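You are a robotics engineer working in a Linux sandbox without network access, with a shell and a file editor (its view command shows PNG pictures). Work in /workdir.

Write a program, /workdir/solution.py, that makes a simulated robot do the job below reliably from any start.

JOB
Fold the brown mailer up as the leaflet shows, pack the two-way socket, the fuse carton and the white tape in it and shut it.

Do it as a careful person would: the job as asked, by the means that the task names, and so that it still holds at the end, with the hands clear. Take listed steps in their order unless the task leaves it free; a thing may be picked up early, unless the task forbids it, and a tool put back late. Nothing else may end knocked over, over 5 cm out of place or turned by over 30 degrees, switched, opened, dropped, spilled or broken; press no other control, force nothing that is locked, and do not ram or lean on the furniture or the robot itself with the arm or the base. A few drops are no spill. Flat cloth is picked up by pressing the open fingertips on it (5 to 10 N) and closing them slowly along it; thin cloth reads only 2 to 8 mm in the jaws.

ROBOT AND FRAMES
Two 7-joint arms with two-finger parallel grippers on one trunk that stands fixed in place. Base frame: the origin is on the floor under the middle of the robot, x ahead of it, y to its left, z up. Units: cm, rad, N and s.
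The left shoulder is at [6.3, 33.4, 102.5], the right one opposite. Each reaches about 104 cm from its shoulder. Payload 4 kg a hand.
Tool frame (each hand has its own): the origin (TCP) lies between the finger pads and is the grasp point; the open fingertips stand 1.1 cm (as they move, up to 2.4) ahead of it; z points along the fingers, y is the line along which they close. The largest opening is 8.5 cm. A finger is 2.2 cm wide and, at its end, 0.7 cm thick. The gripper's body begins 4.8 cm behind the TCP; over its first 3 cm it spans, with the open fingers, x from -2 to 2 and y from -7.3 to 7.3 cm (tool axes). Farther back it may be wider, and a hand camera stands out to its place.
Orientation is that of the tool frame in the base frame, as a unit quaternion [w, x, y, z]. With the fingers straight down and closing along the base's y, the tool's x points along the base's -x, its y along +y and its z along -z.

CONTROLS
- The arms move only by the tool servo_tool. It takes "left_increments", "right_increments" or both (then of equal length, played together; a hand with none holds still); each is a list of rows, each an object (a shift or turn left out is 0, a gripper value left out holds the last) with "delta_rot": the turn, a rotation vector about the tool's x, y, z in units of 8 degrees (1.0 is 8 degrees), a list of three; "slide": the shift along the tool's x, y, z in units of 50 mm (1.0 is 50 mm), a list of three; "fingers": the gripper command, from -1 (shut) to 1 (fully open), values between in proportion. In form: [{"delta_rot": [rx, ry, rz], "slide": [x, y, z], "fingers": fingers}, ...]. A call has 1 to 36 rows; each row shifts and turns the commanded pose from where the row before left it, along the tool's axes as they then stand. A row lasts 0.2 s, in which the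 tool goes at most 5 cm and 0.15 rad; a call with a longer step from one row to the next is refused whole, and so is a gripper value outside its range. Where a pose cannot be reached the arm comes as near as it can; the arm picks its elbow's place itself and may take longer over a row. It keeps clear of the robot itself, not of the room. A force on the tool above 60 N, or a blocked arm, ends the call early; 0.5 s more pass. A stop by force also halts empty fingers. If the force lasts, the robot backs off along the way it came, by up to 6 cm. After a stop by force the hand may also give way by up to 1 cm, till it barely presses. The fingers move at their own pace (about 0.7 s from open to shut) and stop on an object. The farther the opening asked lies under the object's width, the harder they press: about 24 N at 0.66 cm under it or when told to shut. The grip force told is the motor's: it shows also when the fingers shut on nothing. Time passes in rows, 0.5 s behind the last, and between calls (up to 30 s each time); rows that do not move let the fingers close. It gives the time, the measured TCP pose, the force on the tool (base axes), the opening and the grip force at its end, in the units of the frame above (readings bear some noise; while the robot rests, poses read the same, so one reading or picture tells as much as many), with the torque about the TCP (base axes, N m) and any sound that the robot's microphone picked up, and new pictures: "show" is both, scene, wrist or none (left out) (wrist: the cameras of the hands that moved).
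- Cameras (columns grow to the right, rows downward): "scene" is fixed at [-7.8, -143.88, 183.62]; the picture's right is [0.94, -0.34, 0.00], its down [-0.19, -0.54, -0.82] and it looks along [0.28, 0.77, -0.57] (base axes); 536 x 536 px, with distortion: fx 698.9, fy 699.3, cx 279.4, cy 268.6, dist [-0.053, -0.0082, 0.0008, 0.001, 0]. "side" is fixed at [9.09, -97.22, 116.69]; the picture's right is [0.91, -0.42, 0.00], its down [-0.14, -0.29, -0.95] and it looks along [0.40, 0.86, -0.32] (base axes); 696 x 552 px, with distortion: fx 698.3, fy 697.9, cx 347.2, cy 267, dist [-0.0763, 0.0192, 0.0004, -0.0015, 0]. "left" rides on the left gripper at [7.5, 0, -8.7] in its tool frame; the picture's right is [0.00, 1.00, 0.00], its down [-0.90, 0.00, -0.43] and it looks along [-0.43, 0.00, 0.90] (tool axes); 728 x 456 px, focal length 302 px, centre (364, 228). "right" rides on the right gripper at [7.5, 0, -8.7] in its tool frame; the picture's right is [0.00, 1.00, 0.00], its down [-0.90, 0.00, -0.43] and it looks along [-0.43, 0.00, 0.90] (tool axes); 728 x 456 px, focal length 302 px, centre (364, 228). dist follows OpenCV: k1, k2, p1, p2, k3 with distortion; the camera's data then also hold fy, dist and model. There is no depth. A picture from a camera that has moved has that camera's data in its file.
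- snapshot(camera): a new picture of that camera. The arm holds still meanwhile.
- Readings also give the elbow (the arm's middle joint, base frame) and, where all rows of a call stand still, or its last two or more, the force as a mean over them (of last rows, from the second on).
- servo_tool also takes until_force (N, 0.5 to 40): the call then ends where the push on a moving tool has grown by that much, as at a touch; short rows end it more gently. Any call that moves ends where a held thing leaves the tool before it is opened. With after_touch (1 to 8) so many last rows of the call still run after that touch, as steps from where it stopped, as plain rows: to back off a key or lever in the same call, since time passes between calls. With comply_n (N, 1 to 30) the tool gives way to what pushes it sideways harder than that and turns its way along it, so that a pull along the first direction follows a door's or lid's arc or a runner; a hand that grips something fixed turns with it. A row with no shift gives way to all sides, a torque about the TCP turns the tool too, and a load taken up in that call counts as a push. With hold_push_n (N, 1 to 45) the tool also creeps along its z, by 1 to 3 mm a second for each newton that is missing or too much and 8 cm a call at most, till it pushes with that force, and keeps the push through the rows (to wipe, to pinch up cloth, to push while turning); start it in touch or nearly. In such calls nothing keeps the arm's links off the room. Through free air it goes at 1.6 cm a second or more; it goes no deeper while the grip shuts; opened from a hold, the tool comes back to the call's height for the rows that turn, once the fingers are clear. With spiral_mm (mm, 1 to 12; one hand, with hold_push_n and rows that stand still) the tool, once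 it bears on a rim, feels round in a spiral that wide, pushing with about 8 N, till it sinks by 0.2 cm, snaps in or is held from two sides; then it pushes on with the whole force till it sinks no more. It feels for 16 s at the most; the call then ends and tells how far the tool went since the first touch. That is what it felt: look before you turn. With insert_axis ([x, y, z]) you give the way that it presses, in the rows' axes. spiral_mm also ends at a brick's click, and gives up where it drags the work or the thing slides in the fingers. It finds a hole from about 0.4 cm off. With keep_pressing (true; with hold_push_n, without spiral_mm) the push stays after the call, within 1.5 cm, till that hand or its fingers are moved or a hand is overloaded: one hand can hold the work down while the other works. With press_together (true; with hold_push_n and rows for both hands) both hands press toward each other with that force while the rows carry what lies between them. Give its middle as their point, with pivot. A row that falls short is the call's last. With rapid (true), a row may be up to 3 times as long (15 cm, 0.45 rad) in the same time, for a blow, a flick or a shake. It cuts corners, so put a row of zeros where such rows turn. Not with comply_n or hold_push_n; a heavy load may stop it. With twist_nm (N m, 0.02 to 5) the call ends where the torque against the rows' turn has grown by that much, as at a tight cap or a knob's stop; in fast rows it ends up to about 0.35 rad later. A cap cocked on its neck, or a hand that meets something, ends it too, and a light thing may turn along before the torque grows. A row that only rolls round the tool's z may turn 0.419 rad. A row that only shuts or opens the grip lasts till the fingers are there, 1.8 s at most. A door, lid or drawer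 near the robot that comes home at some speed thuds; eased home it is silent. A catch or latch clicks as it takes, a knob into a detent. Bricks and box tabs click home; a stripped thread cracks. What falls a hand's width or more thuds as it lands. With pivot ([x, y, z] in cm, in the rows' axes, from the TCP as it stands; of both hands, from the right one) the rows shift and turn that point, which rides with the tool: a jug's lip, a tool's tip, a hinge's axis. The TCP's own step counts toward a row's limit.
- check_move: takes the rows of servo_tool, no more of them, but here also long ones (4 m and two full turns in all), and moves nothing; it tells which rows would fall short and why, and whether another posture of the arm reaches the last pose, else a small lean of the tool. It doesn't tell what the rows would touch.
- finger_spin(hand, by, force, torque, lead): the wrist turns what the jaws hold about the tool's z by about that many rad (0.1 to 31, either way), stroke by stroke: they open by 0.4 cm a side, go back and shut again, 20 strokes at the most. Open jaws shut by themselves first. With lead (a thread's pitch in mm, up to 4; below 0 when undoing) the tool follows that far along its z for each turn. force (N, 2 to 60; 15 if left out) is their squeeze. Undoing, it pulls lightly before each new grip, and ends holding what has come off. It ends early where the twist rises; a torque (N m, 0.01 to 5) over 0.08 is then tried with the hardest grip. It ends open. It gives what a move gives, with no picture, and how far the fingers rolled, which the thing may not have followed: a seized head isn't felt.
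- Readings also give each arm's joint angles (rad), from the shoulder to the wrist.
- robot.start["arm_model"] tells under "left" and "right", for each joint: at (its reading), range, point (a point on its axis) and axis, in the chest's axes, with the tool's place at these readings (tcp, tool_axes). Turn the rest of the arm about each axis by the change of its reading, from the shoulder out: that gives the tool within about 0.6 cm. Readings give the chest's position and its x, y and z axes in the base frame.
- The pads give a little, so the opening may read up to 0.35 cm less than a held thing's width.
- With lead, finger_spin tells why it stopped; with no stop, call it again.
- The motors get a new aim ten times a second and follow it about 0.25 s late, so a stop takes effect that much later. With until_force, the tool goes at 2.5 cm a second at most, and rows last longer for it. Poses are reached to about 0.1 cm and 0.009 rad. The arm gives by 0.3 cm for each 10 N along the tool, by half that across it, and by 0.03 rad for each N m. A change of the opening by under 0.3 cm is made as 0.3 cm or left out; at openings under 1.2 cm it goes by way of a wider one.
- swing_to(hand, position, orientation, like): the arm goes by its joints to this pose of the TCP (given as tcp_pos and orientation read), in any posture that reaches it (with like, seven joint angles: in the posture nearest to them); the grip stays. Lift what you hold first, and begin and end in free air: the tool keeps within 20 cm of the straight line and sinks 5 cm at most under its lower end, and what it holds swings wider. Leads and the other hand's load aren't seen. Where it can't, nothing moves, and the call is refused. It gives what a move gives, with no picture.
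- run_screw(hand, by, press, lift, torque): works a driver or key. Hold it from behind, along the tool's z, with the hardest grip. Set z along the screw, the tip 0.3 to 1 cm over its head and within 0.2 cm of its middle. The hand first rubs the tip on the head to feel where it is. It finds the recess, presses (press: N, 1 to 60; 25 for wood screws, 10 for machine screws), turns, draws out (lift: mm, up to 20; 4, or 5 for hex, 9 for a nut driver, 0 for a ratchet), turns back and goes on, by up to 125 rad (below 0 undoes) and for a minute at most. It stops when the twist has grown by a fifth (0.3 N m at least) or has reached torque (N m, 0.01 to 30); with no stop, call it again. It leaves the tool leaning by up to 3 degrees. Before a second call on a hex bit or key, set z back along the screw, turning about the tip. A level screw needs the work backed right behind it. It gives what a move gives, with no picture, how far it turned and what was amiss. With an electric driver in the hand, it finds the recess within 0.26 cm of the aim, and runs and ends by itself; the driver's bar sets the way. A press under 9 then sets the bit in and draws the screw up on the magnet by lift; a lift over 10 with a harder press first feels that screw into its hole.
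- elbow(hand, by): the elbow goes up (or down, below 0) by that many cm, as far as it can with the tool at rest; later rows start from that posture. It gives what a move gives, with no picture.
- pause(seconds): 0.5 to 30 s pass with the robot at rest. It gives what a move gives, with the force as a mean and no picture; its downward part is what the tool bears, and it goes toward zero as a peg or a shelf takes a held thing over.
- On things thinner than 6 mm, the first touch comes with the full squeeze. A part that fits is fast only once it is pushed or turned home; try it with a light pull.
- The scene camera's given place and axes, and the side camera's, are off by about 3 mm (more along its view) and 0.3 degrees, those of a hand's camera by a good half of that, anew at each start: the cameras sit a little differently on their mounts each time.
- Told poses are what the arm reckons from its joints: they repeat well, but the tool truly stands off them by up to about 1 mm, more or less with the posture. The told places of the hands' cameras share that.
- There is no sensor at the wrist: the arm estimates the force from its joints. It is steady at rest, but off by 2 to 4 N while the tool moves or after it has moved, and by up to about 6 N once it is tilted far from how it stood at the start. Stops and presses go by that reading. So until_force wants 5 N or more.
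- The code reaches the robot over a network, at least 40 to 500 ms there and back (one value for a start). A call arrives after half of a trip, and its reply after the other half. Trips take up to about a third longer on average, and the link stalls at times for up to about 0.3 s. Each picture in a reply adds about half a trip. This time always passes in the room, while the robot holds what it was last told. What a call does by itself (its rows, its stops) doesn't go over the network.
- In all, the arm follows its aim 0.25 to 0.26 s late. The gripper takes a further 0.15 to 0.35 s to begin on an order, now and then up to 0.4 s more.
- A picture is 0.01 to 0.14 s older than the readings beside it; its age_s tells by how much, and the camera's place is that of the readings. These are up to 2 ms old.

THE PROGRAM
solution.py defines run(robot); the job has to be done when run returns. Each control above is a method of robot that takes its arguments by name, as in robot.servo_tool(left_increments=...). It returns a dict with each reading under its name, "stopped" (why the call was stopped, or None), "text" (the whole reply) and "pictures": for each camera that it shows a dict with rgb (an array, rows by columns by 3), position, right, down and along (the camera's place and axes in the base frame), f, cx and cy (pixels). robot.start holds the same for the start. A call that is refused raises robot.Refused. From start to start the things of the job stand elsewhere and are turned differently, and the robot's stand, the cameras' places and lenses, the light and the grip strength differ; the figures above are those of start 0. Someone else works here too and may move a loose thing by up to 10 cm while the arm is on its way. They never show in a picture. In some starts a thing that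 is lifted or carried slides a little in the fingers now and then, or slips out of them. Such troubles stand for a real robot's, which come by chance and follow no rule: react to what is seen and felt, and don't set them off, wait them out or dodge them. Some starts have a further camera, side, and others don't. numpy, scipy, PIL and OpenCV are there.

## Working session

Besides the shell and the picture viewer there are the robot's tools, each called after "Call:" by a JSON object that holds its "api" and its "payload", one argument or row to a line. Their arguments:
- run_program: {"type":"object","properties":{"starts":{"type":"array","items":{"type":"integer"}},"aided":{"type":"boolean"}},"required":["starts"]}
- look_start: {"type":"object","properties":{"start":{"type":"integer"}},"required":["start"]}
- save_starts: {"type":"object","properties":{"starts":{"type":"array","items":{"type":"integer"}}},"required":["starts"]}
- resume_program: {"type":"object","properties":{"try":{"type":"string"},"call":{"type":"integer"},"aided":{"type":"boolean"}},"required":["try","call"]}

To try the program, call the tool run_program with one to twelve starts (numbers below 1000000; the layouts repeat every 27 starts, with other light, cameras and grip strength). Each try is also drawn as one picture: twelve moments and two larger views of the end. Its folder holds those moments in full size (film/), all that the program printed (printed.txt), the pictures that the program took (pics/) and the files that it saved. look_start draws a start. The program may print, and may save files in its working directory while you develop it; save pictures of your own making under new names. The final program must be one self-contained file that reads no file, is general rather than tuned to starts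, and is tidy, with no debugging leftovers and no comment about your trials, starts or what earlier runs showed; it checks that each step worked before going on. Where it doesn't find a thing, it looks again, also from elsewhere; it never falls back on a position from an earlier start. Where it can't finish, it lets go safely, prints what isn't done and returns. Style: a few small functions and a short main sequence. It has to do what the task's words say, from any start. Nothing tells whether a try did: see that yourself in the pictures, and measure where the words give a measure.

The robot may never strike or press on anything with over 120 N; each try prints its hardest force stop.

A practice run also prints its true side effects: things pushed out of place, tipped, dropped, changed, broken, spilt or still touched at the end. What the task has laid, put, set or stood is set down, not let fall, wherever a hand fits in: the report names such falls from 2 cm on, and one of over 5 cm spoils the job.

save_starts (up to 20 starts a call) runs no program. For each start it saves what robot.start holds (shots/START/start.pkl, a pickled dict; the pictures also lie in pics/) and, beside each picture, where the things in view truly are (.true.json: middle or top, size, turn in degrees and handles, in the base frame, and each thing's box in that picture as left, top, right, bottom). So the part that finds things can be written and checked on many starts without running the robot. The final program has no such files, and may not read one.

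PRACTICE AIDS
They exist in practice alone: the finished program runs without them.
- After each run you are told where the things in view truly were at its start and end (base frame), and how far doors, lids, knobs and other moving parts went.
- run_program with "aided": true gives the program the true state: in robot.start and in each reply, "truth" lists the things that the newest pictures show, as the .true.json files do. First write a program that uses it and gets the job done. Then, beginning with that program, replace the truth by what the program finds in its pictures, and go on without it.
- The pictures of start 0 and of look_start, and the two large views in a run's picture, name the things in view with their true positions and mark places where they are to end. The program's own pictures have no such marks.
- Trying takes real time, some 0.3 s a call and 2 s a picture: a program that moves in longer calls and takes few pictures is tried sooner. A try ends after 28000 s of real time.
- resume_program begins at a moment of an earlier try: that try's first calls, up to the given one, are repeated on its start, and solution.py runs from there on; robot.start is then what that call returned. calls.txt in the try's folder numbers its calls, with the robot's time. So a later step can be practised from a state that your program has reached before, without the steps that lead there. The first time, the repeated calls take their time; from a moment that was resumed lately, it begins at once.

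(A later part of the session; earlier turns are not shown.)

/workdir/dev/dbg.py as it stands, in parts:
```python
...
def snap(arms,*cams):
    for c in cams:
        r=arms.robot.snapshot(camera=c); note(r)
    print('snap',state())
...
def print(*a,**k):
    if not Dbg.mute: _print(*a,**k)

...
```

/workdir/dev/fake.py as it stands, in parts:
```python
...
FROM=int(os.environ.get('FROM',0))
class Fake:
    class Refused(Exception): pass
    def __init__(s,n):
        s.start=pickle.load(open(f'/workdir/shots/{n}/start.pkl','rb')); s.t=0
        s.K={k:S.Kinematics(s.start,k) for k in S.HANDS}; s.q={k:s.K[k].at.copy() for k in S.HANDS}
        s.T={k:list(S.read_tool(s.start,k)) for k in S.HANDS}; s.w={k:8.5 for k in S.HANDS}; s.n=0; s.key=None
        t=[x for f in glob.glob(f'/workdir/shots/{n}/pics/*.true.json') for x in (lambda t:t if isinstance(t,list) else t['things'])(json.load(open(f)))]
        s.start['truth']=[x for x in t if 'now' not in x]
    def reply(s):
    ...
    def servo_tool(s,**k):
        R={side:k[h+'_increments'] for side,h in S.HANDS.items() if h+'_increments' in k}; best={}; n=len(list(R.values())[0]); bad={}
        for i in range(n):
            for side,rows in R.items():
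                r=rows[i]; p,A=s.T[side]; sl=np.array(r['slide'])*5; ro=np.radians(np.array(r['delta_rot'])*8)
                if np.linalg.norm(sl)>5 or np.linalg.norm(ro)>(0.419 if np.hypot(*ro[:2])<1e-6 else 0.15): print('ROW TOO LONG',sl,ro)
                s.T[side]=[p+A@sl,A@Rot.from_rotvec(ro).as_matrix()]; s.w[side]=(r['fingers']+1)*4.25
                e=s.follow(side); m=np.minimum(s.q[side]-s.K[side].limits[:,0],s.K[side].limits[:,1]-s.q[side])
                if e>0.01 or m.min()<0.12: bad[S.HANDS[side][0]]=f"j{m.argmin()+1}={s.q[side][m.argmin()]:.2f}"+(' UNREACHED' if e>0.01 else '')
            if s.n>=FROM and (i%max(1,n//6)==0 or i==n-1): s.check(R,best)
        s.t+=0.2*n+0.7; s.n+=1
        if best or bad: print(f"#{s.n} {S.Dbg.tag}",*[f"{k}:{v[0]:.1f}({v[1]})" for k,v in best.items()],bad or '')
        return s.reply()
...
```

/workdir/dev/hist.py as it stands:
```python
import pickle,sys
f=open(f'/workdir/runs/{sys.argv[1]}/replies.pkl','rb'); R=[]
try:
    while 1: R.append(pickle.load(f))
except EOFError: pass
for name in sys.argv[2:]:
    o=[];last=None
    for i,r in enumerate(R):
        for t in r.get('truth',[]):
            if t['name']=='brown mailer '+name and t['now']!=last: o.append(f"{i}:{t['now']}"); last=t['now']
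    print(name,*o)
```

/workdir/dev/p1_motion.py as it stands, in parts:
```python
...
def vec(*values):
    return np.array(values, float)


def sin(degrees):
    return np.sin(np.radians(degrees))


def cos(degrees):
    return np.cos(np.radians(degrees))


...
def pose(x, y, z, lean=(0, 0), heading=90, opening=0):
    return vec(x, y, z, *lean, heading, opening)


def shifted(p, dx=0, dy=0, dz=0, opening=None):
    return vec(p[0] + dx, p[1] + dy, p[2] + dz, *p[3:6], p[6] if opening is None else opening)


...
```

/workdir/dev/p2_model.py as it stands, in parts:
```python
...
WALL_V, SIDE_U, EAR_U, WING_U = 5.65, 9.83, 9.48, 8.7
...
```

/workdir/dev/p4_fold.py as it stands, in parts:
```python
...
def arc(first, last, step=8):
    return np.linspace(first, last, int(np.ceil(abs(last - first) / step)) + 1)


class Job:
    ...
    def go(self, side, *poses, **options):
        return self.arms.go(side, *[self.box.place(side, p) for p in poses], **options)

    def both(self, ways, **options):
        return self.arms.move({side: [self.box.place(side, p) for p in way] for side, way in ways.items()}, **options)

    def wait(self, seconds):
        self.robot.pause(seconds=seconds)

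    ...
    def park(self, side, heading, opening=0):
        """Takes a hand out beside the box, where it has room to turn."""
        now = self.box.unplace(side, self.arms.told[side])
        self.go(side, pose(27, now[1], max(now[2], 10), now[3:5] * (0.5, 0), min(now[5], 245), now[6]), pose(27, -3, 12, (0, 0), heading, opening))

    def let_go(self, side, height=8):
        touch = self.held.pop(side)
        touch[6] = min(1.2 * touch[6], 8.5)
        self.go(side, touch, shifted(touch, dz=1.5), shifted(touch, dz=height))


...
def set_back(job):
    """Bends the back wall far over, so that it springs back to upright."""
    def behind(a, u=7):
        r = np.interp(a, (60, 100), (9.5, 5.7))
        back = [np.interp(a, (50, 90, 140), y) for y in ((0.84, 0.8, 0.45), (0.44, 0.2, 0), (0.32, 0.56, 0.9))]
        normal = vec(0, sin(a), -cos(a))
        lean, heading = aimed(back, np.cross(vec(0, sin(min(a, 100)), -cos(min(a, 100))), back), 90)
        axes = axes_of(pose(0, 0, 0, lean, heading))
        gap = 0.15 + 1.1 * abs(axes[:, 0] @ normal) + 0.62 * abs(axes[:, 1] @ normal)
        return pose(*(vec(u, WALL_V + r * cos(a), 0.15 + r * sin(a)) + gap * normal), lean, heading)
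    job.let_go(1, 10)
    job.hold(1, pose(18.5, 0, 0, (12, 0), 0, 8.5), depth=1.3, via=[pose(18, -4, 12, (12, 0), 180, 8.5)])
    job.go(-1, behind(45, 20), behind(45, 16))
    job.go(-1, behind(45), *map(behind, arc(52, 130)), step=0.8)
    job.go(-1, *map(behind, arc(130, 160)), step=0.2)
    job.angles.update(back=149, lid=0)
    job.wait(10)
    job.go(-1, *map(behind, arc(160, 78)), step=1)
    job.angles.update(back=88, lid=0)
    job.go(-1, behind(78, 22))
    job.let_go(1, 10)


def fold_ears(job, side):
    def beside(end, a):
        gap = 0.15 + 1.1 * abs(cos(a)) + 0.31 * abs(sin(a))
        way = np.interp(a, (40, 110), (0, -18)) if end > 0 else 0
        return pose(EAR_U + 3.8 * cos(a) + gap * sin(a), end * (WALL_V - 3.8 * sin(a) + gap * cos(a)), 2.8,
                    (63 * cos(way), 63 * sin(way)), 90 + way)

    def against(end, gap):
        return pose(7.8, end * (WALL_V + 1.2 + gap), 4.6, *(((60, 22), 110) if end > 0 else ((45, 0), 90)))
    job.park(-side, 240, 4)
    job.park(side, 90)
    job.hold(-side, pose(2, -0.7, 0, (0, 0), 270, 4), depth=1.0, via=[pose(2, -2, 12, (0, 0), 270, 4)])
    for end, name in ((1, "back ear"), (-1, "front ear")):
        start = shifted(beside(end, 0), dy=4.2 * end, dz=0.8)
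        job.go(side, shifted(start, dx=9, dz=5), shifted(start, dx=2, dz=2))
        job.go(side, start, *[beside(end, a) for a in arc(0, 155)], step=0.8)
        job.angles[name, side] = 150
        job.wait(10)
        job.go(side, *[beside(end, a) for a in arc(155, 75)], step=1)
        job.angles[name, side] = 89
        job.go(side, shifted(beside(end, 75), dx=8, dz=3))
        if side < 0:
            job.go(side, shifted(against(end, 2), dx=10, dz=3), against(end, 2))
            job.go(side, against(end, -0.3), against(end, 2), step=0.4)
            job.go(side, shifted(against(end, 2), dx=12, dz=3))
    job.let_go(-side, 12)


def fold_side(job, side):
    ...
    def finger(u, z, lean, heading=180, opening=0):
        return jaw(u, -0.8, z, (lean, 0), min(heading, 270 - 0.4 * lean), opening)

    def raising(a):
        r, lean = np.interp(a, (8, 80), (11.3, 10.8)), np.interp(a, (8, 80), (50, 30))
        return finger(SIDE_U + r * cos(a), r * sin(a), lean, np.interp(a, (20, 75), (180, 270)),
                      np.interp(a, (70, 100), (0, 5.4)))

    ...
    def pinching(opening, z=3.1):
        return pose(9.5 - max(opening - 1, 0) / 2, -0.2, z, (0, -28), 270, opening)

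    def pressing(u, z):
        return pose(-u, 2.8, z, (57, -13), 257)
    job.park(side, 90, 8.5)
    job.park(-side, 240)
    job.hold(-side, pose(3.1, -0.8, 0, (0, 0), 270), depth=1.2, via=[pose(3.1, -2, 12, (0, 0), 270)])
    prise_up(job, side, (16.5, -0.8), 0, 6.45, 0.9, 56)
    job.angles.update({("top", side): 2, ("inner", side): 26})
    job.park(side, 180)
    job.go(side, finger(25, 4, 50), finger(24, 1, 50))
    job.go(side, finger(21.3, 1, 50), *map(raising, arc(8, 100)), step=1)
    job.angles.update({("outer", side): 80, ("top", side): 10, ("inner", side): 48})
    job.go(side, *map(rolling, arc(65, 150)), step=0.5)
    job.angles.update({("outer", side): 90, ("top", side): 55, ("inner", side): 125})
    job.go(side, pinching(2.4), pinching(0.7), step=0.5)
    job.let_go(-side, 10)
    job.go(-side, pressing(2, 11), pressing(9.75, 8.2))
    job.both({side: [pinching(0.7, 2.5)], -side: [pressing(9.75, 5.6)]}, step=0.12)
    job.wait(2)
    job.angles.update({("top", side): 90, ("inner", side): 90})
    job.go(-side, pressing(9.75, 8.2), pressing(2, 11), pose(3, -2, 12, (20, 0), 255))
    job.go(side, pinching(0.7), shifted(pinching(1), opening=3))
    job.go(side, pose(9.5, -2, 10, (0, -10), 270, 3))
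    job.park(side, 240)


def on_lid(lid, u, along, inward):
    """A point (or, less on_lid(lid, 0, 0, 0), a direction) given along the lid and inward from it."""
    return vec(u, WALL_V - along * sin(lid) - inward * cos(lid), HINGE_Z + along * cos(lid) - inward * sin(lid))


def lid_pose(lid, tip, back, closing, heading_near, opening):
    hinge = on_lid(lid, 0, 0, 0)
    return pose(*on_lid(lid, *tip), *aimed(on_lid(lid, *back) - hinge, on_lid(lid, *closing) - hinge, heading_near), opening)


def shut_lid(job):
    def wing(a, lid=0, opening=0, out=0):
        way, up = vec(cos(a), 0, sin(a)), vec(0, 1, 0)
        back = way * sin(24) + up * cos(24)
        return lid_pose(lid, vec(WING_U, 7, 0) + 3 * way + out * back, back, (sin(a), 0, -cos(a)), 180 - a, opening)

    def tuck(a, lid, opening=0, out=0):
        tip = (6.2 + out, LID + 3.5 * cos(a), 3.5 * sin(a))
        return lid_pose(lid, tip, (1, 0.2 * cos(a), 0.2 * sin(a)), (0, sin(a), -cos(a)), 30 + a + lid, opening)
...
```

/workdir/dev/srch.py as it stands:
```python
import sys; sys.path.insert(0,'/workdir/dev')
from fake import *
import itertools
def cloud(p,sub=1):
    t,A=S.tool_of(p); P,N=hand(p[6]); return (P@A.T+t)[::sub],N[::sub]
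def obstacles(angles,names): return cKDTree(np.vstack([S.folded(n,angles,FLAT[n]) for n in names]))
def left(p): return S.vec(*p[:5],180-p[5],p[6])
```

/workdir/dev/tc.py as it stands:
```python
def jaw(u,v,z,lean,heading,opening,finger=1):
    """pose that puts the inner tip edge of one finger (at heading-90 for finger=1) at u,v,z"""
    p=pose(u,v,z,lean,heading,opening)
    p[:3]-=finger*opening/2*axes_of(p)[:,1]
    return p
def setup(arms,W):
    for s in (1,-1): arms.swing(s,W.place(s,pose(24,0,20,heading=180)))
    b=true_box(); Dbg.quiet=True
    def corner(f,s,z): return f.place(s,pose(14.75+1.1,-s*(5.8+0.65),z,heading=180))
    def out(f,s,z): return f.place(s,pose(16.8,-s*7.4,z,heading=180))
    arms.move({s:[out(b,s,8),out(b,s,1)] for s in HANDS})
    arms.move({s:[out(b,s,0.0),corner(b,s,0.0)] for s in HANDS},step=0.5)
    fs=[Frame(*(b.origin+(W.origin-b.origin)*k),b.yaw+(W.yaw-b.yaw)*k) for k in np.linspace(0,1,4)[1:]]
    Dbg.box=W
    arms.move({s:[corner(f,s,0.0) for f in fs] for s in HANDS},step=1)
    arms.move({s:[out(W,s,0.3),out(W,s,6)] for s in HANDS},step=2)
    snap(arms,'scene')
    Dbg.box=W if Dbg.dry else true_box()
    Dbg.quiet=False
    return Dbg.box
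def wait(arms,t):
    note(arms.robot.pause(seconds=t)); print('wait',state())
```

Call:
{"api": "run_program", "payload": {
  "starts": [1],
  "aided": true
}}

```text
start 1: the program ran to its end; ended at 666 s after 183 calls; force stops 0; side effects: none; picture: runs/034_start1/film.png
truly, at the start (base frame, cm): brown mailer middle [47.3, 12.1, 72.2], turned -94.0 degrees; two-way socket middle [40.6, -16.3, 73.0], turned 0.0 degrees; brown mailer inside top [47.7, 12.0, 72.3], turned -94.0 degrees; fuse carton middle [57.7, -16.8, 72.9], turned 133.0 degrees; white tape middle [58.2, 37.5, 72.9], turned 35.0 degrees; brown mailer left inner wall middle [48.5, 31.9, 72.2], turned to -0.0 degrees (shut 90.0, open 0.0); brown mailer left wall top middle [48.3, 28.5, 72.2], turned to -0.0 degrees (shut 90.0, open 0.0); brown mailer left outer wall middle [48.1, 25.0, 72.2], turned to 0.0 degrees (shut 90.0, open 0.0); brown mailer left back ear middle [56.7, 23.5, 72.2], turned to -0.0 degrees (shut 90.0, open 0.0); brown mailer right inner wall middle [46.1, -7.8, 72.2], turned to -0.0 degrees (shut 90.0, open 0.0); brown mailer left front ear middle [39.4, 24.6, 72.2], turned to -0.0 degrees (shut 90.0, open 0.0); brown mailer right wall top middle [46.3, -4.4, 72.2], turned to -0.0 degrees (shut 90.0, open 0.0); brown mailer right outer wall middle [46.5, -0.9, 72.2], turned to 0.0 degrees (shut 90.0, open 0.0); brown mailer left lid wing middle [65.4, 22.0, 72.2], turned to -0.0 degrees (shut 90.0, open 0.0); brown mailer right front ear middle [37.9, 0.6, 72.2], turned to -0.0 degrees (shut 90.0, open 0.0); brown mailer right back ear middle [55.2, -0.5, 72.2], turned to -0.0 degrees (shut 90.0, open 0.0)
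truly, at the end (base frame, cm): brown mailer middle [44.2, 0.8, 72.1], turned -89.0 degrees; two-way socket middle [44.6, -5.3, 73.3], turned 180.0 degrees; brown mailer inside top [44.6, 0.8, 72.3], turned -89.0 degrees; fuse carton middle [44.3, 6.9, 73.2], turned 1.0 degrees; white tape middle [44.2, 0.7, 73.2], turned -101.0 degrees; brown mailer left inner wall middle [43.8, 16.0, 77.2], turned to 93.3 degrees (shut 90.0, open 0.0); brown mailer left wall top middle [43.8, 17.0, 74.3], turned to 1.5 degrees (shut 90.0, open 0.0); brown mailer left lid wing middle [49.0, 11.8, 84.0], turned to 17.9 degrees (shut 90.0, open 0.0); brown mailer right lid wing middle [50.2, -10.1, 84.0], turned to 0.2 degrees (shut 90.0, open 0.0); brown mailer right wall top middle [44.4, -8.7, 78.5], turned to 79.1 degrees (shut 90.0, open 0.0); brown mailer left outer wall middle [43.9, 13.7, 73.2], turned to 18.4 degrees (shut 90.0, open 0.0); brown mailer left front ear middle [40.7, 10.5, 75.2], turned to 84.0 degrees (shut 90.0, open 0.0); brown mailer right outer wall middle [44.4, -9.0, 75.3], turned to 89.7 degrees (shut 90.0, open 0.0); brown mailer right front ear middle [41.2, -8.8, 75.2], turned to 89.5 degrees (shut 90.0, open 0.0); brown mailer right inner wall middle [44.4, -8.3, 75.5], turned to 100.1 degrees (shut 90.0, open 0.0); brown mailer left back ear middle [47.1, 10.6, 75.2], turned to 85.3 degrees (shut 90.0, open 0.0)
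truly, parts that move: brown mailer left inner wall turns from 90 (shut) to 0 (open) degrees: -0 at the start, -0 to 154.8 on the way, 93.3 at the end; brown mailer left wall top turns from 90 (shut) to 0 (open) degrees: -0 at the start, -0.2 to 13.3 on the way, 1.5 at the end; brown mailer left outer wall turns from 90 (shut) to 0 (open) degrees: 0 at the start, -0.1 to 18.4 on the way, 18.4 at the end; brown mailer left back ear turns from 90 (shut) to 0 (open) degrees: -0 at the start, -49.9 to 144.7 on the way, 85.3 at the end; brown mailer right inner wall turns from 90 (shut) to 0 (open) degrees: -0 at the start, -0 to 141 on the way, 100.1 at the end; brown mailer left front ear turns from 90 (shut) to 0 (open) degrees: -0 at the start, -38.1 to 147.7 on the way, 84 at the end; brown mailer right wall top turns from 90 (shut) to 0 (open) degrees: -0 at the start, -0.8 to 80.8 on the way, 79.1 at the end; brown mailer right outer wall turns from 90 (shut) to 0 (open) degrees: 0 at the start, -0.1 to 90.5 on the way, 89.7 at the end
=148
#98  l e(-0.00,-0.03,-0.14) F(-5,0,3) fw=82 lfe=87
#100  l e(-0.04,-0.10,-0.17) F(-5,-1,2)
#101  l e(-0.06,-0.04,-0.13) F(-3,1,2) fw=89
#103  r e(0.02,0.10,-0.07) F(1,0,-0) w4.85 M(0.3,0.2)
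snap M(0.3,0.2) y1 bw=92 fw=89 lfe=87 lwing=14 rbe=87 rfe=91
#109  l e(-0.07,-0.15,1.11) F(-6,-6,26)
#110  l e(0.30,0.24,1.12) F(-2,-0,23)
#112  r e(0.87,0.10,-0.03) F(17,0,3) M(-0.3,0.2) lbe=85 rfe=90
#113  r e(0.33,0.01,0.22) F(9,-2,9) M(-0.5,0.2) riw=53 rwt=7
#115  r e(-0.09,0.01,0.02) F(-0,1,1) riw=28
#118  r e(-0.14,0.07,-0.04) F(3,1,3) w5.40 bw=91 rbe=89 riw=53 row=73 rwt=11
#119  r e(-0.19,0.12,0.04) F(-3,-0,4) w2.79 rbe=90 riw=141 row=90 rwt=10
#120  r e(-0.49,0.08,-0.02) F(-6,2,1) w1.20 M(-0.4,0.2) riw=127 rwt=48
#121  l e(-0.05,-0.10,-0.14) F(0,-0,1) M(-0.1,0.5) y0 riw=122 rwt=56
#122  l e(-0.04,-0.22,-0.23) F(-4,1,3) M(-0.1,0.6) y-1 fw=90 riw=120 rwt=60
#123  r e(-0.08,0.15,0.27) F(2,3,7) w0.97 l e(0.04,-0.14,1.29) F(-8,-2,26) tilt1 riw=100 rwt=81 heard: click, click
#125  l e(-0.08,-0.18,-0.05) F(-1,-1,-0) M(-0.2,0.6) y0
#126  r e(-0.08,0.09,0.10) F(0,1,-1) w3.00 M(-0.1,0.5) rwt=80
snap M(-0.1,0.5) y0 bw=91 fw=90 lbe=85 lfe=87 lwing=14 riw=100 rwt=80
#134  r e(-0.10,0.17,1.15) F(5,-6,25)
#135  r e(-0.40,0.50,1.15) F(1,-1,23)
#137  l e(-0.78,-0.18,-0.02) F(-13,1,2) M(0.3,0.5)
#138  l e(-0.32,-0.20,0.17) F(-7,-2,4) M(0.5,0.5) liw=50 lwt=10
#140  l e(-0.04,-0.17,-0.03) F(-1,0,-0) liw=25
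#143  l e(-0.37,-0.02,0.05) F(-12,3,3) w5.53 M(0.5,0.4) bw=86 liw=67 lwing=34 lwt=13 rwt=79
#144  l e(-0.07,-0.18,-0.02) F(-0,0,2) w2.68 bw=88 fw=89 lbe=86 liw=146 low=14 lwt=8
#145  l e(-0.01,-0.18,0.01) F(1,1,0) w0.72 lfe=83 liw=154 low=11 lwt=6
#146  r e(-0.14,0.18,0.08) F(1,-1,-0) lwing=18
#147  r e(-0.03,0.18,0.15) F(1,1,4) low=12
#148  l e(0.00,-0.21,0.14) F(-1,2,0) w0.76 r e(-0.15,0.04,0.77) F(1,-1,15) M(0.4,0.4) bw=90 lbe=85 lfe=84 liw=155 low=11 lwt=10
#150  r e(-0.11,0.12,0.10) F(1,0,0) M(0.4,0.5) y1 low=10
#151  l e(0.00,-0.19,0.06) F(-0,2,-1) w3.04 M(-0.6,0.3) y0 liw=154 lwt=6
#152  l e(0.02,-0.12,0.11) F(0,1,-0) w3.04 M(-0.8,0.0) y1 liw=93
#154  r e(-0.06,-0.03,0.06) F(1,-0,0) low=16
snap M(-0.8,0.0) y1 lbe=85 lfe=84 liw=93 lwing=18 low=16 rfe=90 riw=100 row=90 rwt=79
#157  r e(-0.10,0.00,0.06) F(0,1,1) w7.05 M(0.0,0.0) y0
#160  r e(-0.07,0.18,0.20) F(1,1,1) w3.69 M(0.0,0.1) y1
#162  r e(-0.05,0.09,0.11) F(0,-1,2) M(0.0,0.2) y0
#178  l e(0.04,-0.13,0.02) F(-0,1,0) w4.64 low=18
snap M(0.0,0.2) y0 lbe=85 lfe=84 liw=93 lwing=18 low=18 rfe=90 riw=100 row=90 rwt=79
```

View /workdir/runs/034_start1/film.png

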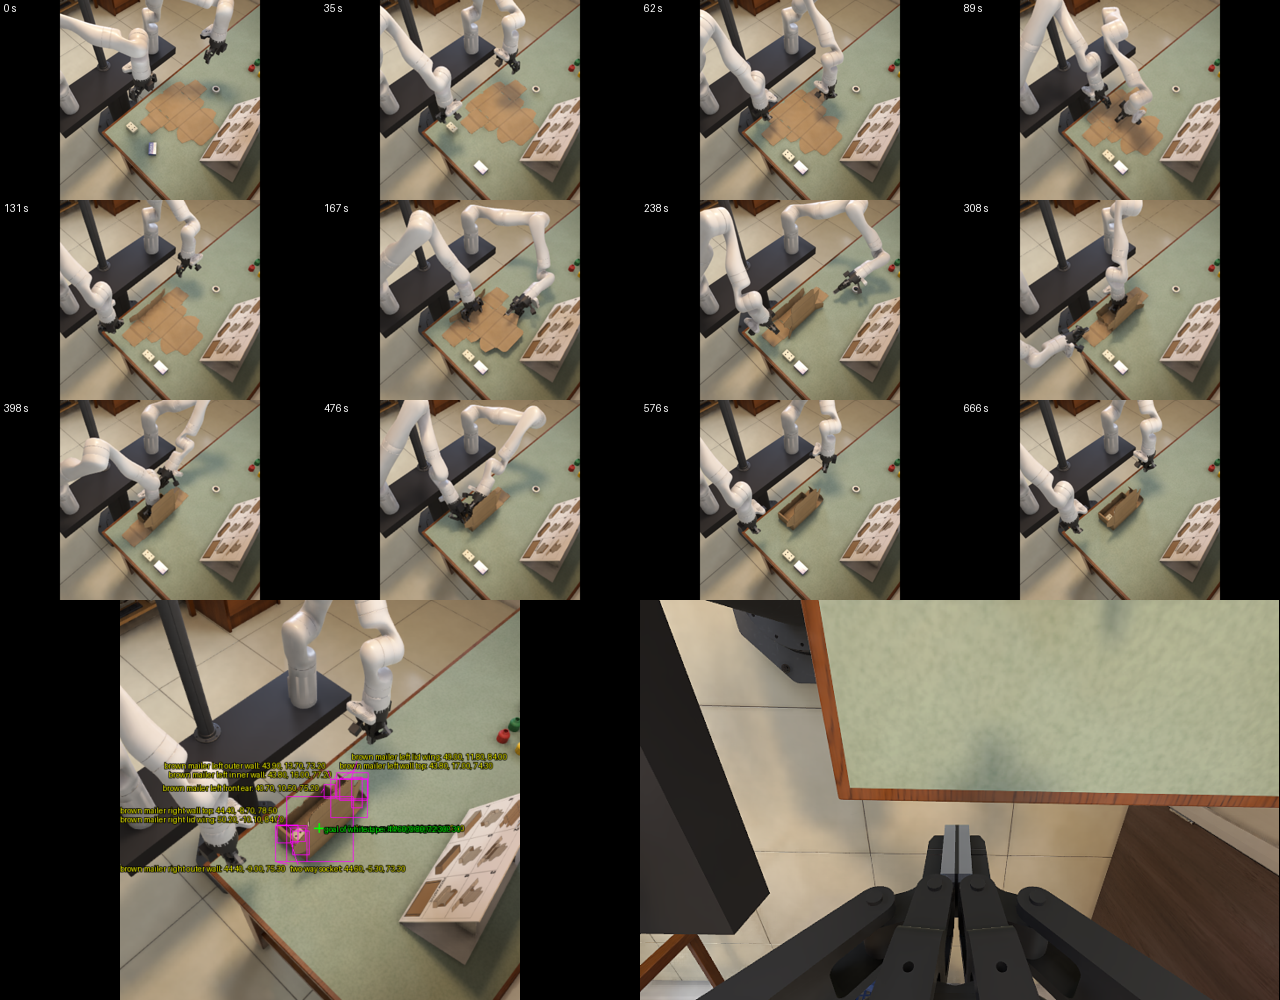

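```bash
cd /workdir; python3 dev/hist.py 034_start1 "left inner wall" "left wall top" "left outer wall" "left lid wing" "right inner wall" "right outer wall"| cut -c1-600; sed -n 134,146p runs/034_start1/calls.txt | cut -c1-200; ls runs/034_start1/pics runs/034_start1/film
```

```text
left inner wall 0:-0.0 137:0.2 138:50.0 139:51.1 140:25.3 143:67.1 144:146.1 145:153.5 146:153.9 147:154.2 148:154.8 151:153.6 152:93.2 165:93.1 181:93.3
left wall top 0:-0.0 137:0.3 138:10.1 139:9.0 140:-0.2 143:13.3 144:8.1 145:6.5 146:6.3 147:6.1 148:10.1 150:10.3 151:5.9 154:1.0 181:1.5
left outer wall 0:0.0 22:0.2 27:0.1 28:0.0 48:0.1 60:0.0 112:0.1 113:0.2 120:0.1 128:0.6 137:0.4 138:-0.1 140:0.0 144:14.0 145:11.0 146:11.1 147:11.7 148:11.0 150:10.3 151:10.5 154:15.8 177:18.4
left lid wing 0:-0.0 40:34.5 41:35.1 42:15.6 48:22.3 49:17.2 51:17.1 61:14.2 87:14.3 143:34.0 146:18.0 179:17.9
right inner wall 0:-0.0 56:0.5 58:0.6 59:0.9 60:0.8 64:0.7 106:0.6 112:0.4 113:52.9 114:54.8 115:27.6 118:53.1 119:141.0 120:126.7 121:122.2 122:120.0 123:99.6 125:99.5 126:99.6 137:99.7 143:100.0 152:100.1
right outer wall 0:0.0 22:0.3 23:0.2 28:0.0 69:0.1 72:0.0 113:-0.1 115:0.0 118:72.8 119:90.4 120:90.5 122:90.4 123:89.7 126:89.6 136:89.7 143:89.6 152:89.7
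134 502.8 s servo_tool
135 503.9 s servo_tool
136 506.1 s servo_tool
137 508.4 s servo_tool
138 516.0 s servo_tool
139 519.9 s pause
140 522.5 s servo_tool
141 526.6 s servo_tool
142 529.2 s servo_tool
143 535.7 s servo_tool
144 542.3 s servo_tool
145 545.4 s servo_tool
146 547.4 s servo_tool
runs/034_start1/film:
00_0s.png
01_35s.png
02_62s.png
03_89s.png
04_131s.png
05_167s.png
06_238s.png
07_308s.png
08_398s.png
09_476s.png
10_576s.png
11_666s.png

runs/034_start1/pics:
000_left.json
000_left.png
000_right.json
000_right.png
000_scene.json
000_scene.png
000_side.json
000_side.png
024_scene.json
024_scene.png
089_scene.json
089_scene.png
136_scene.json
136_scene.png
137_side.json
137_side.png
164_scene.json
164_scene.png
165_side.json
165_side.png
193_scene.json
193_scene.png
194_side.json
194_side.png
222_scene.json
222_scene.png
223_side.json
223_side.png
```

```bash
cd /workdir; cp dev/p4_fold.py /tmp/p4_try.py; python3 - <<'E'
p='/tmp/p4_try.py'; s=open(p).read()
s=s.replace("    job.go(side, finger(21.3, 1, 50), *map(raising, arc(8, 100)), step=1)\n","""    if side<0:
        job.go(side, finger(21.3, 1, 50),step=1,tag='in')
        for a in arc(8,100,12):
            job.go(side, raising(a), step=1,tag=f'a{a:.0f}')
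            if 30<a<60 or a>99: snap(job.arms,'side')
        raise SystemExit
    job.go(side, finger(21.3, 1, 50), *map(raising, arc(8, 100)), step=1)
""")
open(p,'w').write(s)
E
R="'034_start1',142" dev/mk p1_motion.py p2_model.py /tmp/p4_try.py dbg.py tc.py t8.py
```

```text
(no output)
```

Call:
{"api": "resume_program", "payload": {
  "try": "034_start1",
  "call": 142,
  "aided": true
}}

```text
start 1: the program ran to its end; ended at 549 s after 14 calls; force stops 0; side effects: order box is still touched; order box left inner is still touched; picture: runs/035_start1/film.png
truly, at the start (base frame, cm): brown mailer middle [47.3, 12.1, 72.2], turned -94.0 degrees; two-way socket middle [40.6, -16.3, 73.0], turned 0.0 degrees; brown mailer inside top [47.7, 12.0, 72.3], turned -94.0 degrees; fuse carton middle [57.7, -16.8, 72.9], turned 133.0 degrees; white tape middle [58.2, 37.5, 72.9], turned 35.0 degrees; brown mailer left inner wall middle [48.5, 31.9, 72.2], turned to -0.0 degrees (shut 90.0, open 0.0); brown mailer left wall top middle [48.3, 28.5, 72.2], turned to -0.0 degrees (shut 90.0, open 0.0); brown mailer left outer wall middle [48.1, 25.0, 72.2], turned to 0.0 degrees (shut 90.0, open 0.0); brown mailer left back ear middle [56.7, 23.5, 72.2], turned to -0.0 degrees (shut 90.0, open 0.0); brown mailer right inner wall middle [46.1, -7.8, 72.2], turned to -0.0 degrees (shut 90.0, open 0.0); brown mailer left front ear middle [39.4, 24.6, 72.2], turned to -0.0 degrees (shut 90.0, open 0.0); brown mailer right wall top middle [46.3, -4.4, 72.2], turned to -0.0 degrees (shut 90.0, open 0.0); brown mailer right outer wall middle [46.5, -0.9, 72.2], turned to 0.0 degrees (shut 90.0, open 0.0); brown mailer left lid wing middle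 [65.4, 22.0, 72.2], turned to -0.0 degrees (shut 90.0, open 0.0); brown mailer right front ear middle [37.9, 0.6, 72.2], turned to -0.0 degrees (shut 90.0, open 0.0); brown mailer right back ear middle [55.2, -0.5, 72.2], turned to -0.0 degrees (shut 90.0, open 0.0)
truly, at the end (base frame, cm): brown mailer middle [44.4, -0.5, 72.1], turned -90.0 degrees; two-way socket middle [59.0, -21.0, 73.0], turned 0.0 degrees; brown mailer inside top [44.8, -0.5, 72.3], turned -90.0 degrees; fuse carton middle [68.0, -21.0, 72.9], turned -180.0 degrees; white tape middle [58.2, 37.5, 72.9], turned 35.0 degrees; brown mailer left inner wall middle [44.4, 12.8, 80.1], turned to 57.0 degrees (shut 90.0, open 0.0); brown mailer front wall middle [38.7, -0.5, 75.3], turned to 89.5 degrees (shut 90.0, open 0.0); brown mailer right inner wall middle [44.5, -9.6, 75.5], turned to 100.1 degrees (shut 90.0, open 0.0); brown mailer left wall top middle [44.4, 13.9, 77.0], turned to 12.5 degrees (shut 90.0, open 0.0); brown mailer right front ear middle [41.3, -10.0, 75.2], turned to 89.5 degrees (shut 90.0, open 0.0); brown mailer right outer wall middle [44.5, -10.3, 75.3], turned to 89.6 degrees (shut 90.0, open 0.0); brown mailer back wall middle [50.5, -0.4, 75.3], turned to 83.0 degrees (shut 90.0, open 0.0); brown mailer right wall top middle [44.5, -10.0, 78.5], turned to 79.2 degrees (shut 90.0, open 0.0); brown mailer left lid wing middle [50.4, 9.8, 84.2], turned to 48.4 degrees (shut 90.0, open 0.0); brown mailer right back ear middle [48.0, -10.0, 75.4], turned to 89.7 degrees (shut 90.0, open 0.0); brown mailer left front ear middle [41.2, 9.2, 75.2], turned to 86.6 degrees (shut 90.0, open 0.0)
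truly, parts that move: brown mailer left inner wall turns from 90 (shut) to 0 (open) degrees: -0 at the start, -0 to 57 on the way, 57 at the end; brown mailer left wall top turns from 90 (shut) to 0 (open) degrees: -0 at the start, -0.2 to 12.5 on the way, 12.5 at the end; brown mailer left outer wall turns from 90 (shut) to 0 (open) degrees: 0 at the start, -0.1 to 42.7 on the way, 42.7 at the end; brown mailer left back ear turns from 90 (shut) to 0 (open) degrees: -0 at the start, -49.9 to 144.7 on the way, 85.2 at the end; brown mailer right inner wall turns from 90 (shut) to 0 (open) degrees: -0 at the start, -0 to 141 on the way, 100.1 at the end; brown mailer left front ear turns from 90 (shut) to 0 (open) degrees: -0 at the start, -38.1 to 147.7 on the way, 86.6 at the end; brown mailer right wall top turns from 90 (shut) to 0 (open) degrees: -0 at the start, -0.8 to 80.8 on the way, 79.2 at the end; brown mailer right outer wall turns from 90 (shut) to 0 (open) degrees: 0 at the start, -0.1 to 90.5 on the way, 89.6 at the end
#143 in l e(-0.03,-0.20,-0.01) F(-5,-2,2) liw=26
#144 a8 l e(-0.03,-0.24,-0.04) F(-5,-0,2) liw=27 low=2 lwt=2
#145 a20 l e(-0.07,-0.14,-0.02) F(-4,-0,0) liw=33 low=9 lwt=4
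#146 a31 l e(-0.01,-0.14,-0.06) F(-5,-0,-1) liw=41 low=15 lwt=8
snap M(0.5,0.5) y0 bw=91 fw=90 liw=41 low=15 lwt=8 rbe=90 rfe=90 riw=100 row=90 rwt=80
#148 a42 l e(-0.05,-0.13,-0.04) F(-3,1,-1) liw=45 low=23 lwt=9
snap M(0.5,0.5) y0 bw=91 fw=90 liw=45 lwing=14 low=23 lwt=9 rbe=90 rfe=90 riw=100 row=90 rwt=80
#150 a54 l e(0.00,-0.20,-0.12) F(-5,-0,0) M(0.4,0.5) liw=48 low=31 lwt=11
snap M(0.4,0.5) y0 bw=91 fw=90 liw=48 lwing=14 low=31 lwt=11 rbe=90 rfe=90 riw=100 row=90 rwt=80
#152 a66 l e(-0.06,-0.13,-0.06) F(-4,-0,-0) liw=50 low=40
#153 a77 l e(-0.15,-0.03,-0.11) F(-8,-0,-0) w1.48 M(0.5,0.5) bw=87 lwing=26 low=43 rwt=79
#154 a88 l e(-0.23,-0.13,-0.14) F(-7,2,-0) w3.69 M(0.5,0.4) bw=83 liw=51 lwing=43
#155 a100 l e(-0.32,0.04,0.04) F(-9,2,4) w5.57 liw=57 lwing=49 lwt=12
snap M(0.5,0.4) y0 bw=83 fw=90 lfe=87 liw=57 lwing=48 lwt=12 rbe=90 rfe=90 riw=100 row=90 rwt=79
```

```bash
cd /workdir; grep -n snapshot runs/034_start1/calls.txt | head -4; python3 - <<'E'
p='dev/p4_fold.py'; s=open(p).read()
i=s.index("def on_lid"); j=s.index("def shut_lid")
helpers=s[i:j]; s=s[:i]+s[j:]
new=helpers+'''def on_wing(a, lid, opening=0, out=0, slant=24):
    """The pose that pinches a wing of the lid by its faces; it comes `slant` degrees off the lid's length."""
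    way = vec(cos(a), 0, sin(a))
    back = way * sin(slant) + vec(0, cos(slant), 0)
    return lid_pose(lid, vec(WING_U, 7, 0) + 3 * way + out * back, back, (sin(a), 0, -cos(a)), 180 - a, opening)


def lean_lid(job):
    """Straightens the wing that was lifted and leans the lid back, out of the way of the side walls."""
    def wing(k, opening=0, out=0):
        return on_wing(-22 * k, -36 * k, opening, out, 50)
    job.go(-1, shifted(wing(0, 5, 7), dx=6), wing(0, 5, 7))
    job.go(-1, wing(0, 5), wing(0), wing(0), step=2)
    job.go(-1, *map(wing, np.linspace(0, 1, 6)), step=0.4)
    job.wait(6)
    job.go(-1, *map(wing, np.linspace(1, 0.4, 4)), step=0.5)
    job.angles.update({("wing", -1): -6, "lid": -15})
    job.go(-1, wing(0.4, 3), wing(0.4, 3, 7), shifted(wing(0.4, 3, 7), dx=6))


'''
s=s.replace("def fold_ears",new+"def fold_ears")
s=s.replace("""    job.go(-1, behind(78, 22))
    job.let_go(1, 10)
""","""    job.go(-1, behind(78, 22))
    lean_lid(job)
    job.let_go(1, 10)
""")
s=s.replace("""    job.both({side: [pinching(0.7, 2.5)], -side: [pressing(9.75, 5.6)]}, step=0.12)
""","""    job.both({side: [pinching(0.7, 2.6), pinching(0.7, 2.5)], -side: [pressing(9.75, 5.9), pressing(9.35, 5.5)]}, step=0.12)
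""")
open(p,'w').write(s)
E
R="" dev/mk p1_motion.py p2_model.py p4_fold.py dbg.py tc.py t8.py; time FROM=58 dev/dry 1 | head -30
```

```text
16:16 61.7 s snapshot
65:65 238.4 s snapshot
104:104 403.9 s snapshot
105:105 404.6 s snapshot
#59  l/lwing:-0.1(knuck-) 
#60  l/lwing:0.2(cam) 
#98  l/lwing:0.5(driv+) 
#99  l/lwing:-0.1(driv+) 
#100  l/lwing:0.7(coup+) 
#124  {'r': 'j7=2.95'}
#125  HANDS:1.1(l.driv-/r.fing+) 
#126  HANDS:1.1(l.driv-/r.coup+) 
#127  HANDS:1.0(l.driv-/r.coup+) 
#128  HANDS:1.1(l.cam/r.base) 
#129  HANDS:0.9(l.cam/r.base) 
#131  HANDS:1.1(l.cam/r.base) 
#140  r/rtop:0.5(coup-) r/rinner:0.5(coup-) 
#141  r/rtop:0.5(coup-) r/rinner:0.5(coup-) 
#142  r/rtop:0.5(coup-) r/rinner:0.5(coup-) 
#143  r/rtop:0.5(coup-) r/rinner:0.5(coup-) 
#144  r/rtop:0.5(coup-) r/rinner:0.5(coup-) 
#146  r/rtop:0.5(coup-) r/rinner:0.5(coup-) 
#147  r/rtop:0.5(coup-) r/rinner:0.5(coup-) 
#148  r/rtop:0.5(coup-) r/rinner:0.5(coup-) 
#149  r/rtop:0.5(coup-) r/rinner:0.5(coup-) 
#150  r/rtop:0.5(coup-) r/rinner:0.5(coup-) HANDS:1.1(l.fing-/r.driv+) 
#151  HANDS:1.1(l.coup-/r.driv+) r/rtop:0.5(coup-) r/rinner:0.5(coup-) 
#152  HANDS:1.0(l.coup-/r.driv+) 
#153  HANDS:1.1(l.base/r.cam) {'r': 'j7=2.99'}
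#154  HANDS:0.9(l.base/r.cam) {'r': 'j7=3.02'}
#156  HANDS:1.1(l.base/r.cam) {'r': 'j7=2.95'}
#164  r/router:0.2(coup-) r/rtop:0.2(coup-) r/rfrontear:0.6(coup-) r/rwing:0.5(cam) 
#167  r/rtop:0.6(coup-) r/rinner:0.6(coup-) 
#174  r/rwing:-0.1(coup-) 
real	0m46.457s
user	0m46.347s
sys	0m0.230s
```

```bash
cd /workdir; sed -i 's/return pose(7.8, end \* (WALL_V + 1.2 + gap), 4.6, \*(((60, 22), 110)/return pose(7.8, end * (WALL_V + 1.2 + gap), 4.4, *(((66, 27), 112)/' dev/p4_fold.py
python3 - <<'E'
p='/workdir/dev/fake.py'; s=open(p).read()
s=s.replace("if s.n>=FROM and","if FROM<=s.n<=TO and").replace("class Fake:","TO=int(os.environ.get('TO',9999))\nclass Fake:")
open(p,'w').write(s)
E
R="" dev/mk p1_motion.py p2_model.py p4_fold.py dbg.py tc.py t8.py; FROM=62 TO=112 dev/dry 1 | head -30
```

```text
#99  l/lwing:-0.1(coup+) 
#124  {'r': 'j7=2.95'}
#153  {'r': 'j7=2.99'}
#154  {'r': 'j7=3.02'}
#156  {'r': 'j7=2.95'}
time 613.7999999999996 calls 189
```

```bash
cd /workdir; cat > /tmp/s.py <<'E'
import sys; sys.path.insert(0,'/workdir/dev')
from srch import *
obs=[obstacles({'back':90,'lid':l,('wing',1):w},[('wing',1),'lid']) for l in (-8,-15,-22) for w in (-12,0)]
for u,z in ((7.8,4.4),(8.6,4.4),(8.6,3.8)):
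  for L in (60,70,76):
    o=[]
    for way in (15,22,30,40):
      for dh in (0,):
        p=S.pose(u,5.65+0.9,z,(L*S.cos(way),L*S.sin(way)),90+way+dh)
        P,N=cloud(p,3)
        o.append(f"w{way}:{min(t.query(P)[0].min() for t in obs)-0.15:.1f}/z{P[:,2].min():.1f}")
    print(u,z,L,*o)
E
python3 /tmp/s.py
```

```text
7.8 4.4 60 w15:-0.1/z3.4 w22:-0.1/z3.4 w30:-0.1/z3.4 w40:-0.1/z3.4
7.8 4.4 70 w15:-0.1/z1.6 w22:-0.1/z1.6 w30:-0.1/z1.6 w40:-0.1/z1.6
7.8 4.4 76 w15:-0.1/z0.5 w22:-0.1/z0.5 w30:-0.1/z0.5 w40:0.5/z0.5
8.6 4.4 60 w15:-0.1/z3.4 w22:-0.1/z3.4 w30:-0.1/z3.4 w40:-0.1/z3.4
8.6 4.4 70 w15:-0.1/z1.6 w22:-0.1/z1.6 w30:-0.1/z1.6 w40:-0.1/z1.6
8.6 4.4 76 w15:-0.1/z0.5 w22:-0.1/z0.5 w30:-0.1/z0.5 w40:0.3/z0.5
8.6 3.8 60 w15:-0.1/z2.8 w22:-0.1/z2.8 w30:-0.1/z2.8 w40:-0.1/z2.8
8.6 3.8 70 w15:-0.1/z1.0 w22:-0.1/z1.0 w30:-0.1/z1.0 w40:-0.1/z1.0
8.6 3.8 76 w15:-0.0/z-0.1 w22:-0.1/z-0.1 w30:0.0/z-0.1 w40:0.6/z-0.1
```

```bash
cd /workdir; python3 - <<'E'
p='dev/p4_fold.py'; s=open(p).read()
s=s.replace("    lean_lid(job)\n    job.let_go(1, 10)\n","    job.let_go(1, 10)\n")
i=s.index("\n    def against(end, gap)"); j=s.index("    job.park(-side, 240, 4)")
s=s[:i]+s[j:]
i=s.index("        if side < 0:\n            job.go(side, shifted(against"); j=s.index("    job.let_go(-side, 12)")
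s=s[:i]+"    if side < 0:\n        nudge_front(job)\n        lean_lid(job)\n"+s[j:]
s=s.replace("def lean_lid(job):",'''def nudge_front(job):
    def against(gap):
        return pose(7.8, -WALL_V - 1.2 - gap, 4.6, (45, 0), 90)
    job.go(-1, shifted(against(2), dx=10, dz=3), against(2))
    job.go(-1, against(-0.3), against(2), step=0.4)
    job.go(-1, shifted(against(2), dx=12, dz=3))


def lean_lid(job):''')
s=s.replace("""    job.go(-1, *map(wing, np.linspace(1, 0.4, 4)), step=0.5)
""","""    job.go(-1, *map(wing, np.linspace(1, 0.5, 4)), shifted(wing(0.5), dy=-0.6), step=0.5)
""")
s=s.replace("job.go(-1, wing(0.4, 3), wing(0.4, 3, 7), shifted(wing(0.4, 3, 7), dx=6))","job.go(-1, wing(0.4, 3), wing(0.4, 3, 7), shifted(wing(0.4, 3, 7), dx=6), step=2)")
open(p,'w').write(s)
E
R="'034_start1',65" dev/mk p1_motion.py p2_model.py p4_fold.py dbg.py tc.py t8.py; FROM=90 TO=112 dev/dry 1 | head -30
```

```text
#121  {'r': 'j7=2.95'}
#150  {'r': 'j7=2.99'}
#151  {'r': 'j7=3.02'}
#153  {'r': 'j7=2.95'}
time 606.6999999999996 calls 186
```

Call:
{"api": "resume_program", "payload": {
  "try": "034_start1",
  "call": 65,
  "aided": true
}}

```text
start 1: the program ran to its end; ended at 680 s after 121 calls; force stops 0; side effects: none; picture: runs/036_start1/film.png
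truly, at the start (base frame, cm): brown mailer middle [47.3, 12.1, 72.2], turned -94.0 degrees; two-way socket middle [40.6, -16.3, 73.0], turned 0.0 degrees; brown mailer inside top [47.7, 12.0, 72.3], turned -94.0 degrees; fuse carton middle [57.7, -16.8, 72.9], turned 133.0 degrees; white tape middle [58.2, 37.5, 72.9], turned 35.0 degrees; brown mailer left inner wall middle [48.5, 31.9, 72.2], turned to -0.0 degrees (shut 90.0, open 0.0); brown mailer left wall top middle [48.3, 28.5, 72.2], turned to -0.0 degrees (shut 90.0, open 0.0); brown mailer left outer wall middle [48.1, 25.0, 72.2], turned to 0.0 degrees (shut 90.0, open 0.0); brown mailer left back ear middle [56.7, 23.5, 72.2], turned to -0.0 degrees (shut 90.0, open 0.0); brown mailer right inner wall middle [46.1, -7.8, 72.2], turned to -0.0 degrees (shut 90.0, open 0.0); brown mailer left front ear middle [39.4, 24.6, 72.2], turned to -0.0 degrees (shut 90.0, open 0.0); brown mailer right wall top middle [46.3, -4.4, 72.2], turned to -0.0 degrees (shut 90.0, open 0.0); brown mailer right outer wall middle [46.5, -0.9, 72.2], turned to 0.0 degrees (shut 90.0, open 0.0); brown mailer left lid wing middle [65.4, 22.0, 72.2], turned to -0.0 degrees (shut 90.0, open 0.0); brown mailer right front ear middle [37.9, 0.6, 72.2], turned to -0.0 degrees (shut 90.0, open 0.0); brown mailer right back ear middle [55.2, -0.5, 72.2], turned to -0.0 degrees (shut 90.0, open 0.0)
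truly, at the end (base frame, cm): brown mailer middle [44.8, 2.7, 72.1], turned -90.0 degrees; two-way socket middle [44.8, -3.0, 73.3], turned 178.0 degrees; brown mailer inside top [45.2, 2.7, 72.3], turned -90.0 degrees; fuse carton middle [45.2, 5.7, 73.2], turned 1.0 degrees; white tape middle [44.9, 0.6, 74.3], turned -113.0 degrees; brown mailer left wall top middle [44.8, 12.2, 78.5], turned to 82.4 degrees (shut 90.0, open 0.0); brown mailer left lid wing middle [52.0, 13.7, 83.8], turned to -4.5 degrees (shut 90.0, open 0.0); brown mailer left outer wall middle [44.8, 12.5, 75.3], turned to 89.6 degrees (shut 90.0, open 0.0); brown mailer left front ear middle [41.6, 12.2, 75.2], turned to 89.5 degrees (shut 90.0, open 0.0); brown mailer left inner wall middle [44.8, 11.8, 75.4], turned to 96.9 degrees (shut 90.0, open 0.0); brown mailer left back ear middle [48.0, 12.2, 75.2], turned to 89.5 degrees (shut 90.0, open 0.0); brown mailer right lid wing middle [51.8, -8.4, 83.8], turned to 0.1 degrees (shut 90.0, open 0.0); brown mailer right wall top middle [44.7, -6.8, 78.5], turned to 81.5 degrees (shut 90.0, open 0.0); brown mailer right outer wall middle [44.7, -7.2, 75.3], turned to 89.6 degrees (shut 90.0, open 0.0); brown mailer right front ear middle [41.6, -6.8, 75.2], turned to 89.5 degrees (shut 90.0, open 0.0); brown mailer right inner wall middle [44.7, -6.5, 75.5], turned to 97.8 degrees (shut 90.0, open 0.0)
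truly, parts that move: brown mailer left inner wall turns from 90 (shut) to 0 (open) degrees: -0 at the start, -0 to 140.7 on the way, 96.9 at the end; brown mailer left wall top turns from 90 (shut) to 0 (open) degrees: -0 at the start, -0 to 83.6 on the way, 82.4 at the end; brown mailer left outer wall turns from 90 (shut) to 0 (open) degrees: 0 at the start, -0.1 to 90.6 on the way, 89.6 at the end; brown mailer left back ear turns from 90 (shut) to 0 (open) degrees: -0 at the start, -49.9 to 144.9 on the way, 89.5 at the end; brown mailer right inner wall turns from 90 (shut) to 0 (open) degrees: -0 at the start, -0 to 140.6 on the way, 97.8 at the end; brown mailer left front ear turns from 90 (shut) to 0 (open) degrees: -0 at the start, -38.1 to 147.4 on the way, 89.5 at the end; brown mailer right wall top turns from 90 (shut) to 0 (open) degrees: -0 at the start, -0.8 to 82.9 on the way, 81.5 at the end; brown mailer right outer wall turns from 90 (shut) to 0 (open) degrees: 0 at the start, -0.1 to 90.5 on the way, 89.6 at the end
0.14,0.01,-0.13) F(-5,-0,3) w0.29 bw=90
#102  l e(-0.29,0.26,0.04) F(-8,2,6) w0.36 bw=85 lwing=-22 lid=-28
#104  l e(-0.15,0.20,-0.10) F(-6,3,1) w0.32 M(0.3,0.3) bw=92 lwing=-11 lid=-19
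#105  l e(-0.06,-0.06,-0.13) F(-3,0,2) w3.00 bw=90 lid=-14
#106  r e(0.05,0.10,-0.11) F(0,-0,1) w4.85 lwing=-5
snap M(0.3,0.3) y1 bw=90 fw=89 lbe=86 lfe=87 lwing=-5 lid=-14 rbe=86 rfe=91
#112  l e(-0.05,-0.02,1.13) F(-5,-6,28)
#113  l e(0.25,0.32,1.14) F(-0,-1,24)
#115  r e(0.85,0.10,-0.02) F(16,2,2) M(-0.3,0.3) bw=89 lbe=85
#116  r e(0.38,0.06,0.25) F(9,-3,10) riw=54 rwt=7
#118  r e(-0.06,0.06,-0.07) F(-0,1,1) riw=29
#121  r e(-0.05,0.11,0.03) F(3,2,3) w5.36 bw=88 rbe=88 riw=54 row=72 rwt=10
#122  r e(-0.21,0.15,0.06) F(-1,2,4) w2.60 rbe=90 rfe=90 riw=141 row=90 rwt=9
#123  r e(-0.44,0.05,0.05) F(-7,-1,2) w1.31 bw=89 riw=129 rwt=43
#124  l e(-0.03,-0.07,-0.20) F(-2,0,1) M(-0.1,0.6) y0 riw=122 rwt=56
#125  l e(-0.08,-0.11,-0.20) F(-5,2,1) M(-0.1,0.7) y-1 riw=120 rwt=60
#126  r e(-0.08,0.19,0.32) F(0,-0,8) w0.97 l e(0.32,-0.06,1.40) F(-4,-1,30) riw=100 rwt=81 heard: click, click
#128  l e(-0.13,-0.17,-0.23) F(-3,-0,0) riw=98 rwt=83
#129  r e(-0.14,0.10,0.02) F(-0,-0,1) w3.00 M(-0.1,0.6) y0 rwt=82
snap M(-0.1,0.6) y0 bw=89 fw=89 lbe=85 lfe=87 lwing=-5 lid=-14 rfe=90 riw=98 rwt=82
#137  r e(-0.12,0.20,1.16) F(6,-4,24)
#138  r e(-0.47,0.47,1.16) F(1,-1,22)
#140  l e(-0.84,-0.14,-0.04) F(-13,-0,6) M(0.3,0.6)
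#141  l e(-0.36,-0.11,0.17) F(-9,-1,7) M(0.4,0.6) liw=52 lwt=9
#143  l e(-0.06,-0.15,-0.13) F(-2,-1,1) liw=27
#146  l e(-0.01,-0.12,-0.13) F(-3,2,2) w5.47 M(0.3,0.6) lfe=88 liw=52 low=74 lwt=10
#147  l e(0.19,-0.11,-0.19) F(2,1,2) w2.75 lbe=90 lfe=90 liw=141 low=90
#148  l e(0.40,-0.09,-0.15) F(5,-1,-0) w1.27 fw=90 liw=128 low=91 lwt=45
#149  r e(-0.10,0.16,0.01) F(1,0,-0) M(0.1,0.5) liw=122 lwing=-4 low=90 lwt=56 lid=-13
#150  r e(-0.12,0.16,-0.08) F(-0,0,5) M(0.1,0.6) liw=120 lwt=60
#151  l e(0.04,-0.07,0.14) F(1,1,8) w0.97 r e(-0.40,0.14,1.41) F(-1,-3,29) M(0.1,0.7) liw=99 lwt=82 heard: click, click
#153  r e(-0.11,0.12,-0.04) F(0,1,2) liw=97 lwt=84
#154  l e(0.06,-0.14,-0.12) F(-0,0,-0) w3.00 M(0.0,0.6) lwt=82
snap M(0.0,0.6) y0 lfe=90 liw=97 lwing=-4 low=90 lwt=82 rbe=90 rfe=90 riw=98 row=90 rwt=82
#160  r e(-0.11,0.04,-0.06) F(1,2,0) w6.99 M(0.0,0.0)
#174  r e(-0.36,0.23,0.47) F(1,-1,11)
#175  r e(-0.15,0.40,0.36) F(1,1,7) M(-2.7,0.2)
#181  l e(0.31,0.21,1.27) F(-4,-2,28) w4.48
snap M(-2.7,0.2) y0 lbe=90 lfe=90 liw=97 lwing=-4 low=90 lwt=82 rfe=90 riw=98 row=90 rwt=82
```

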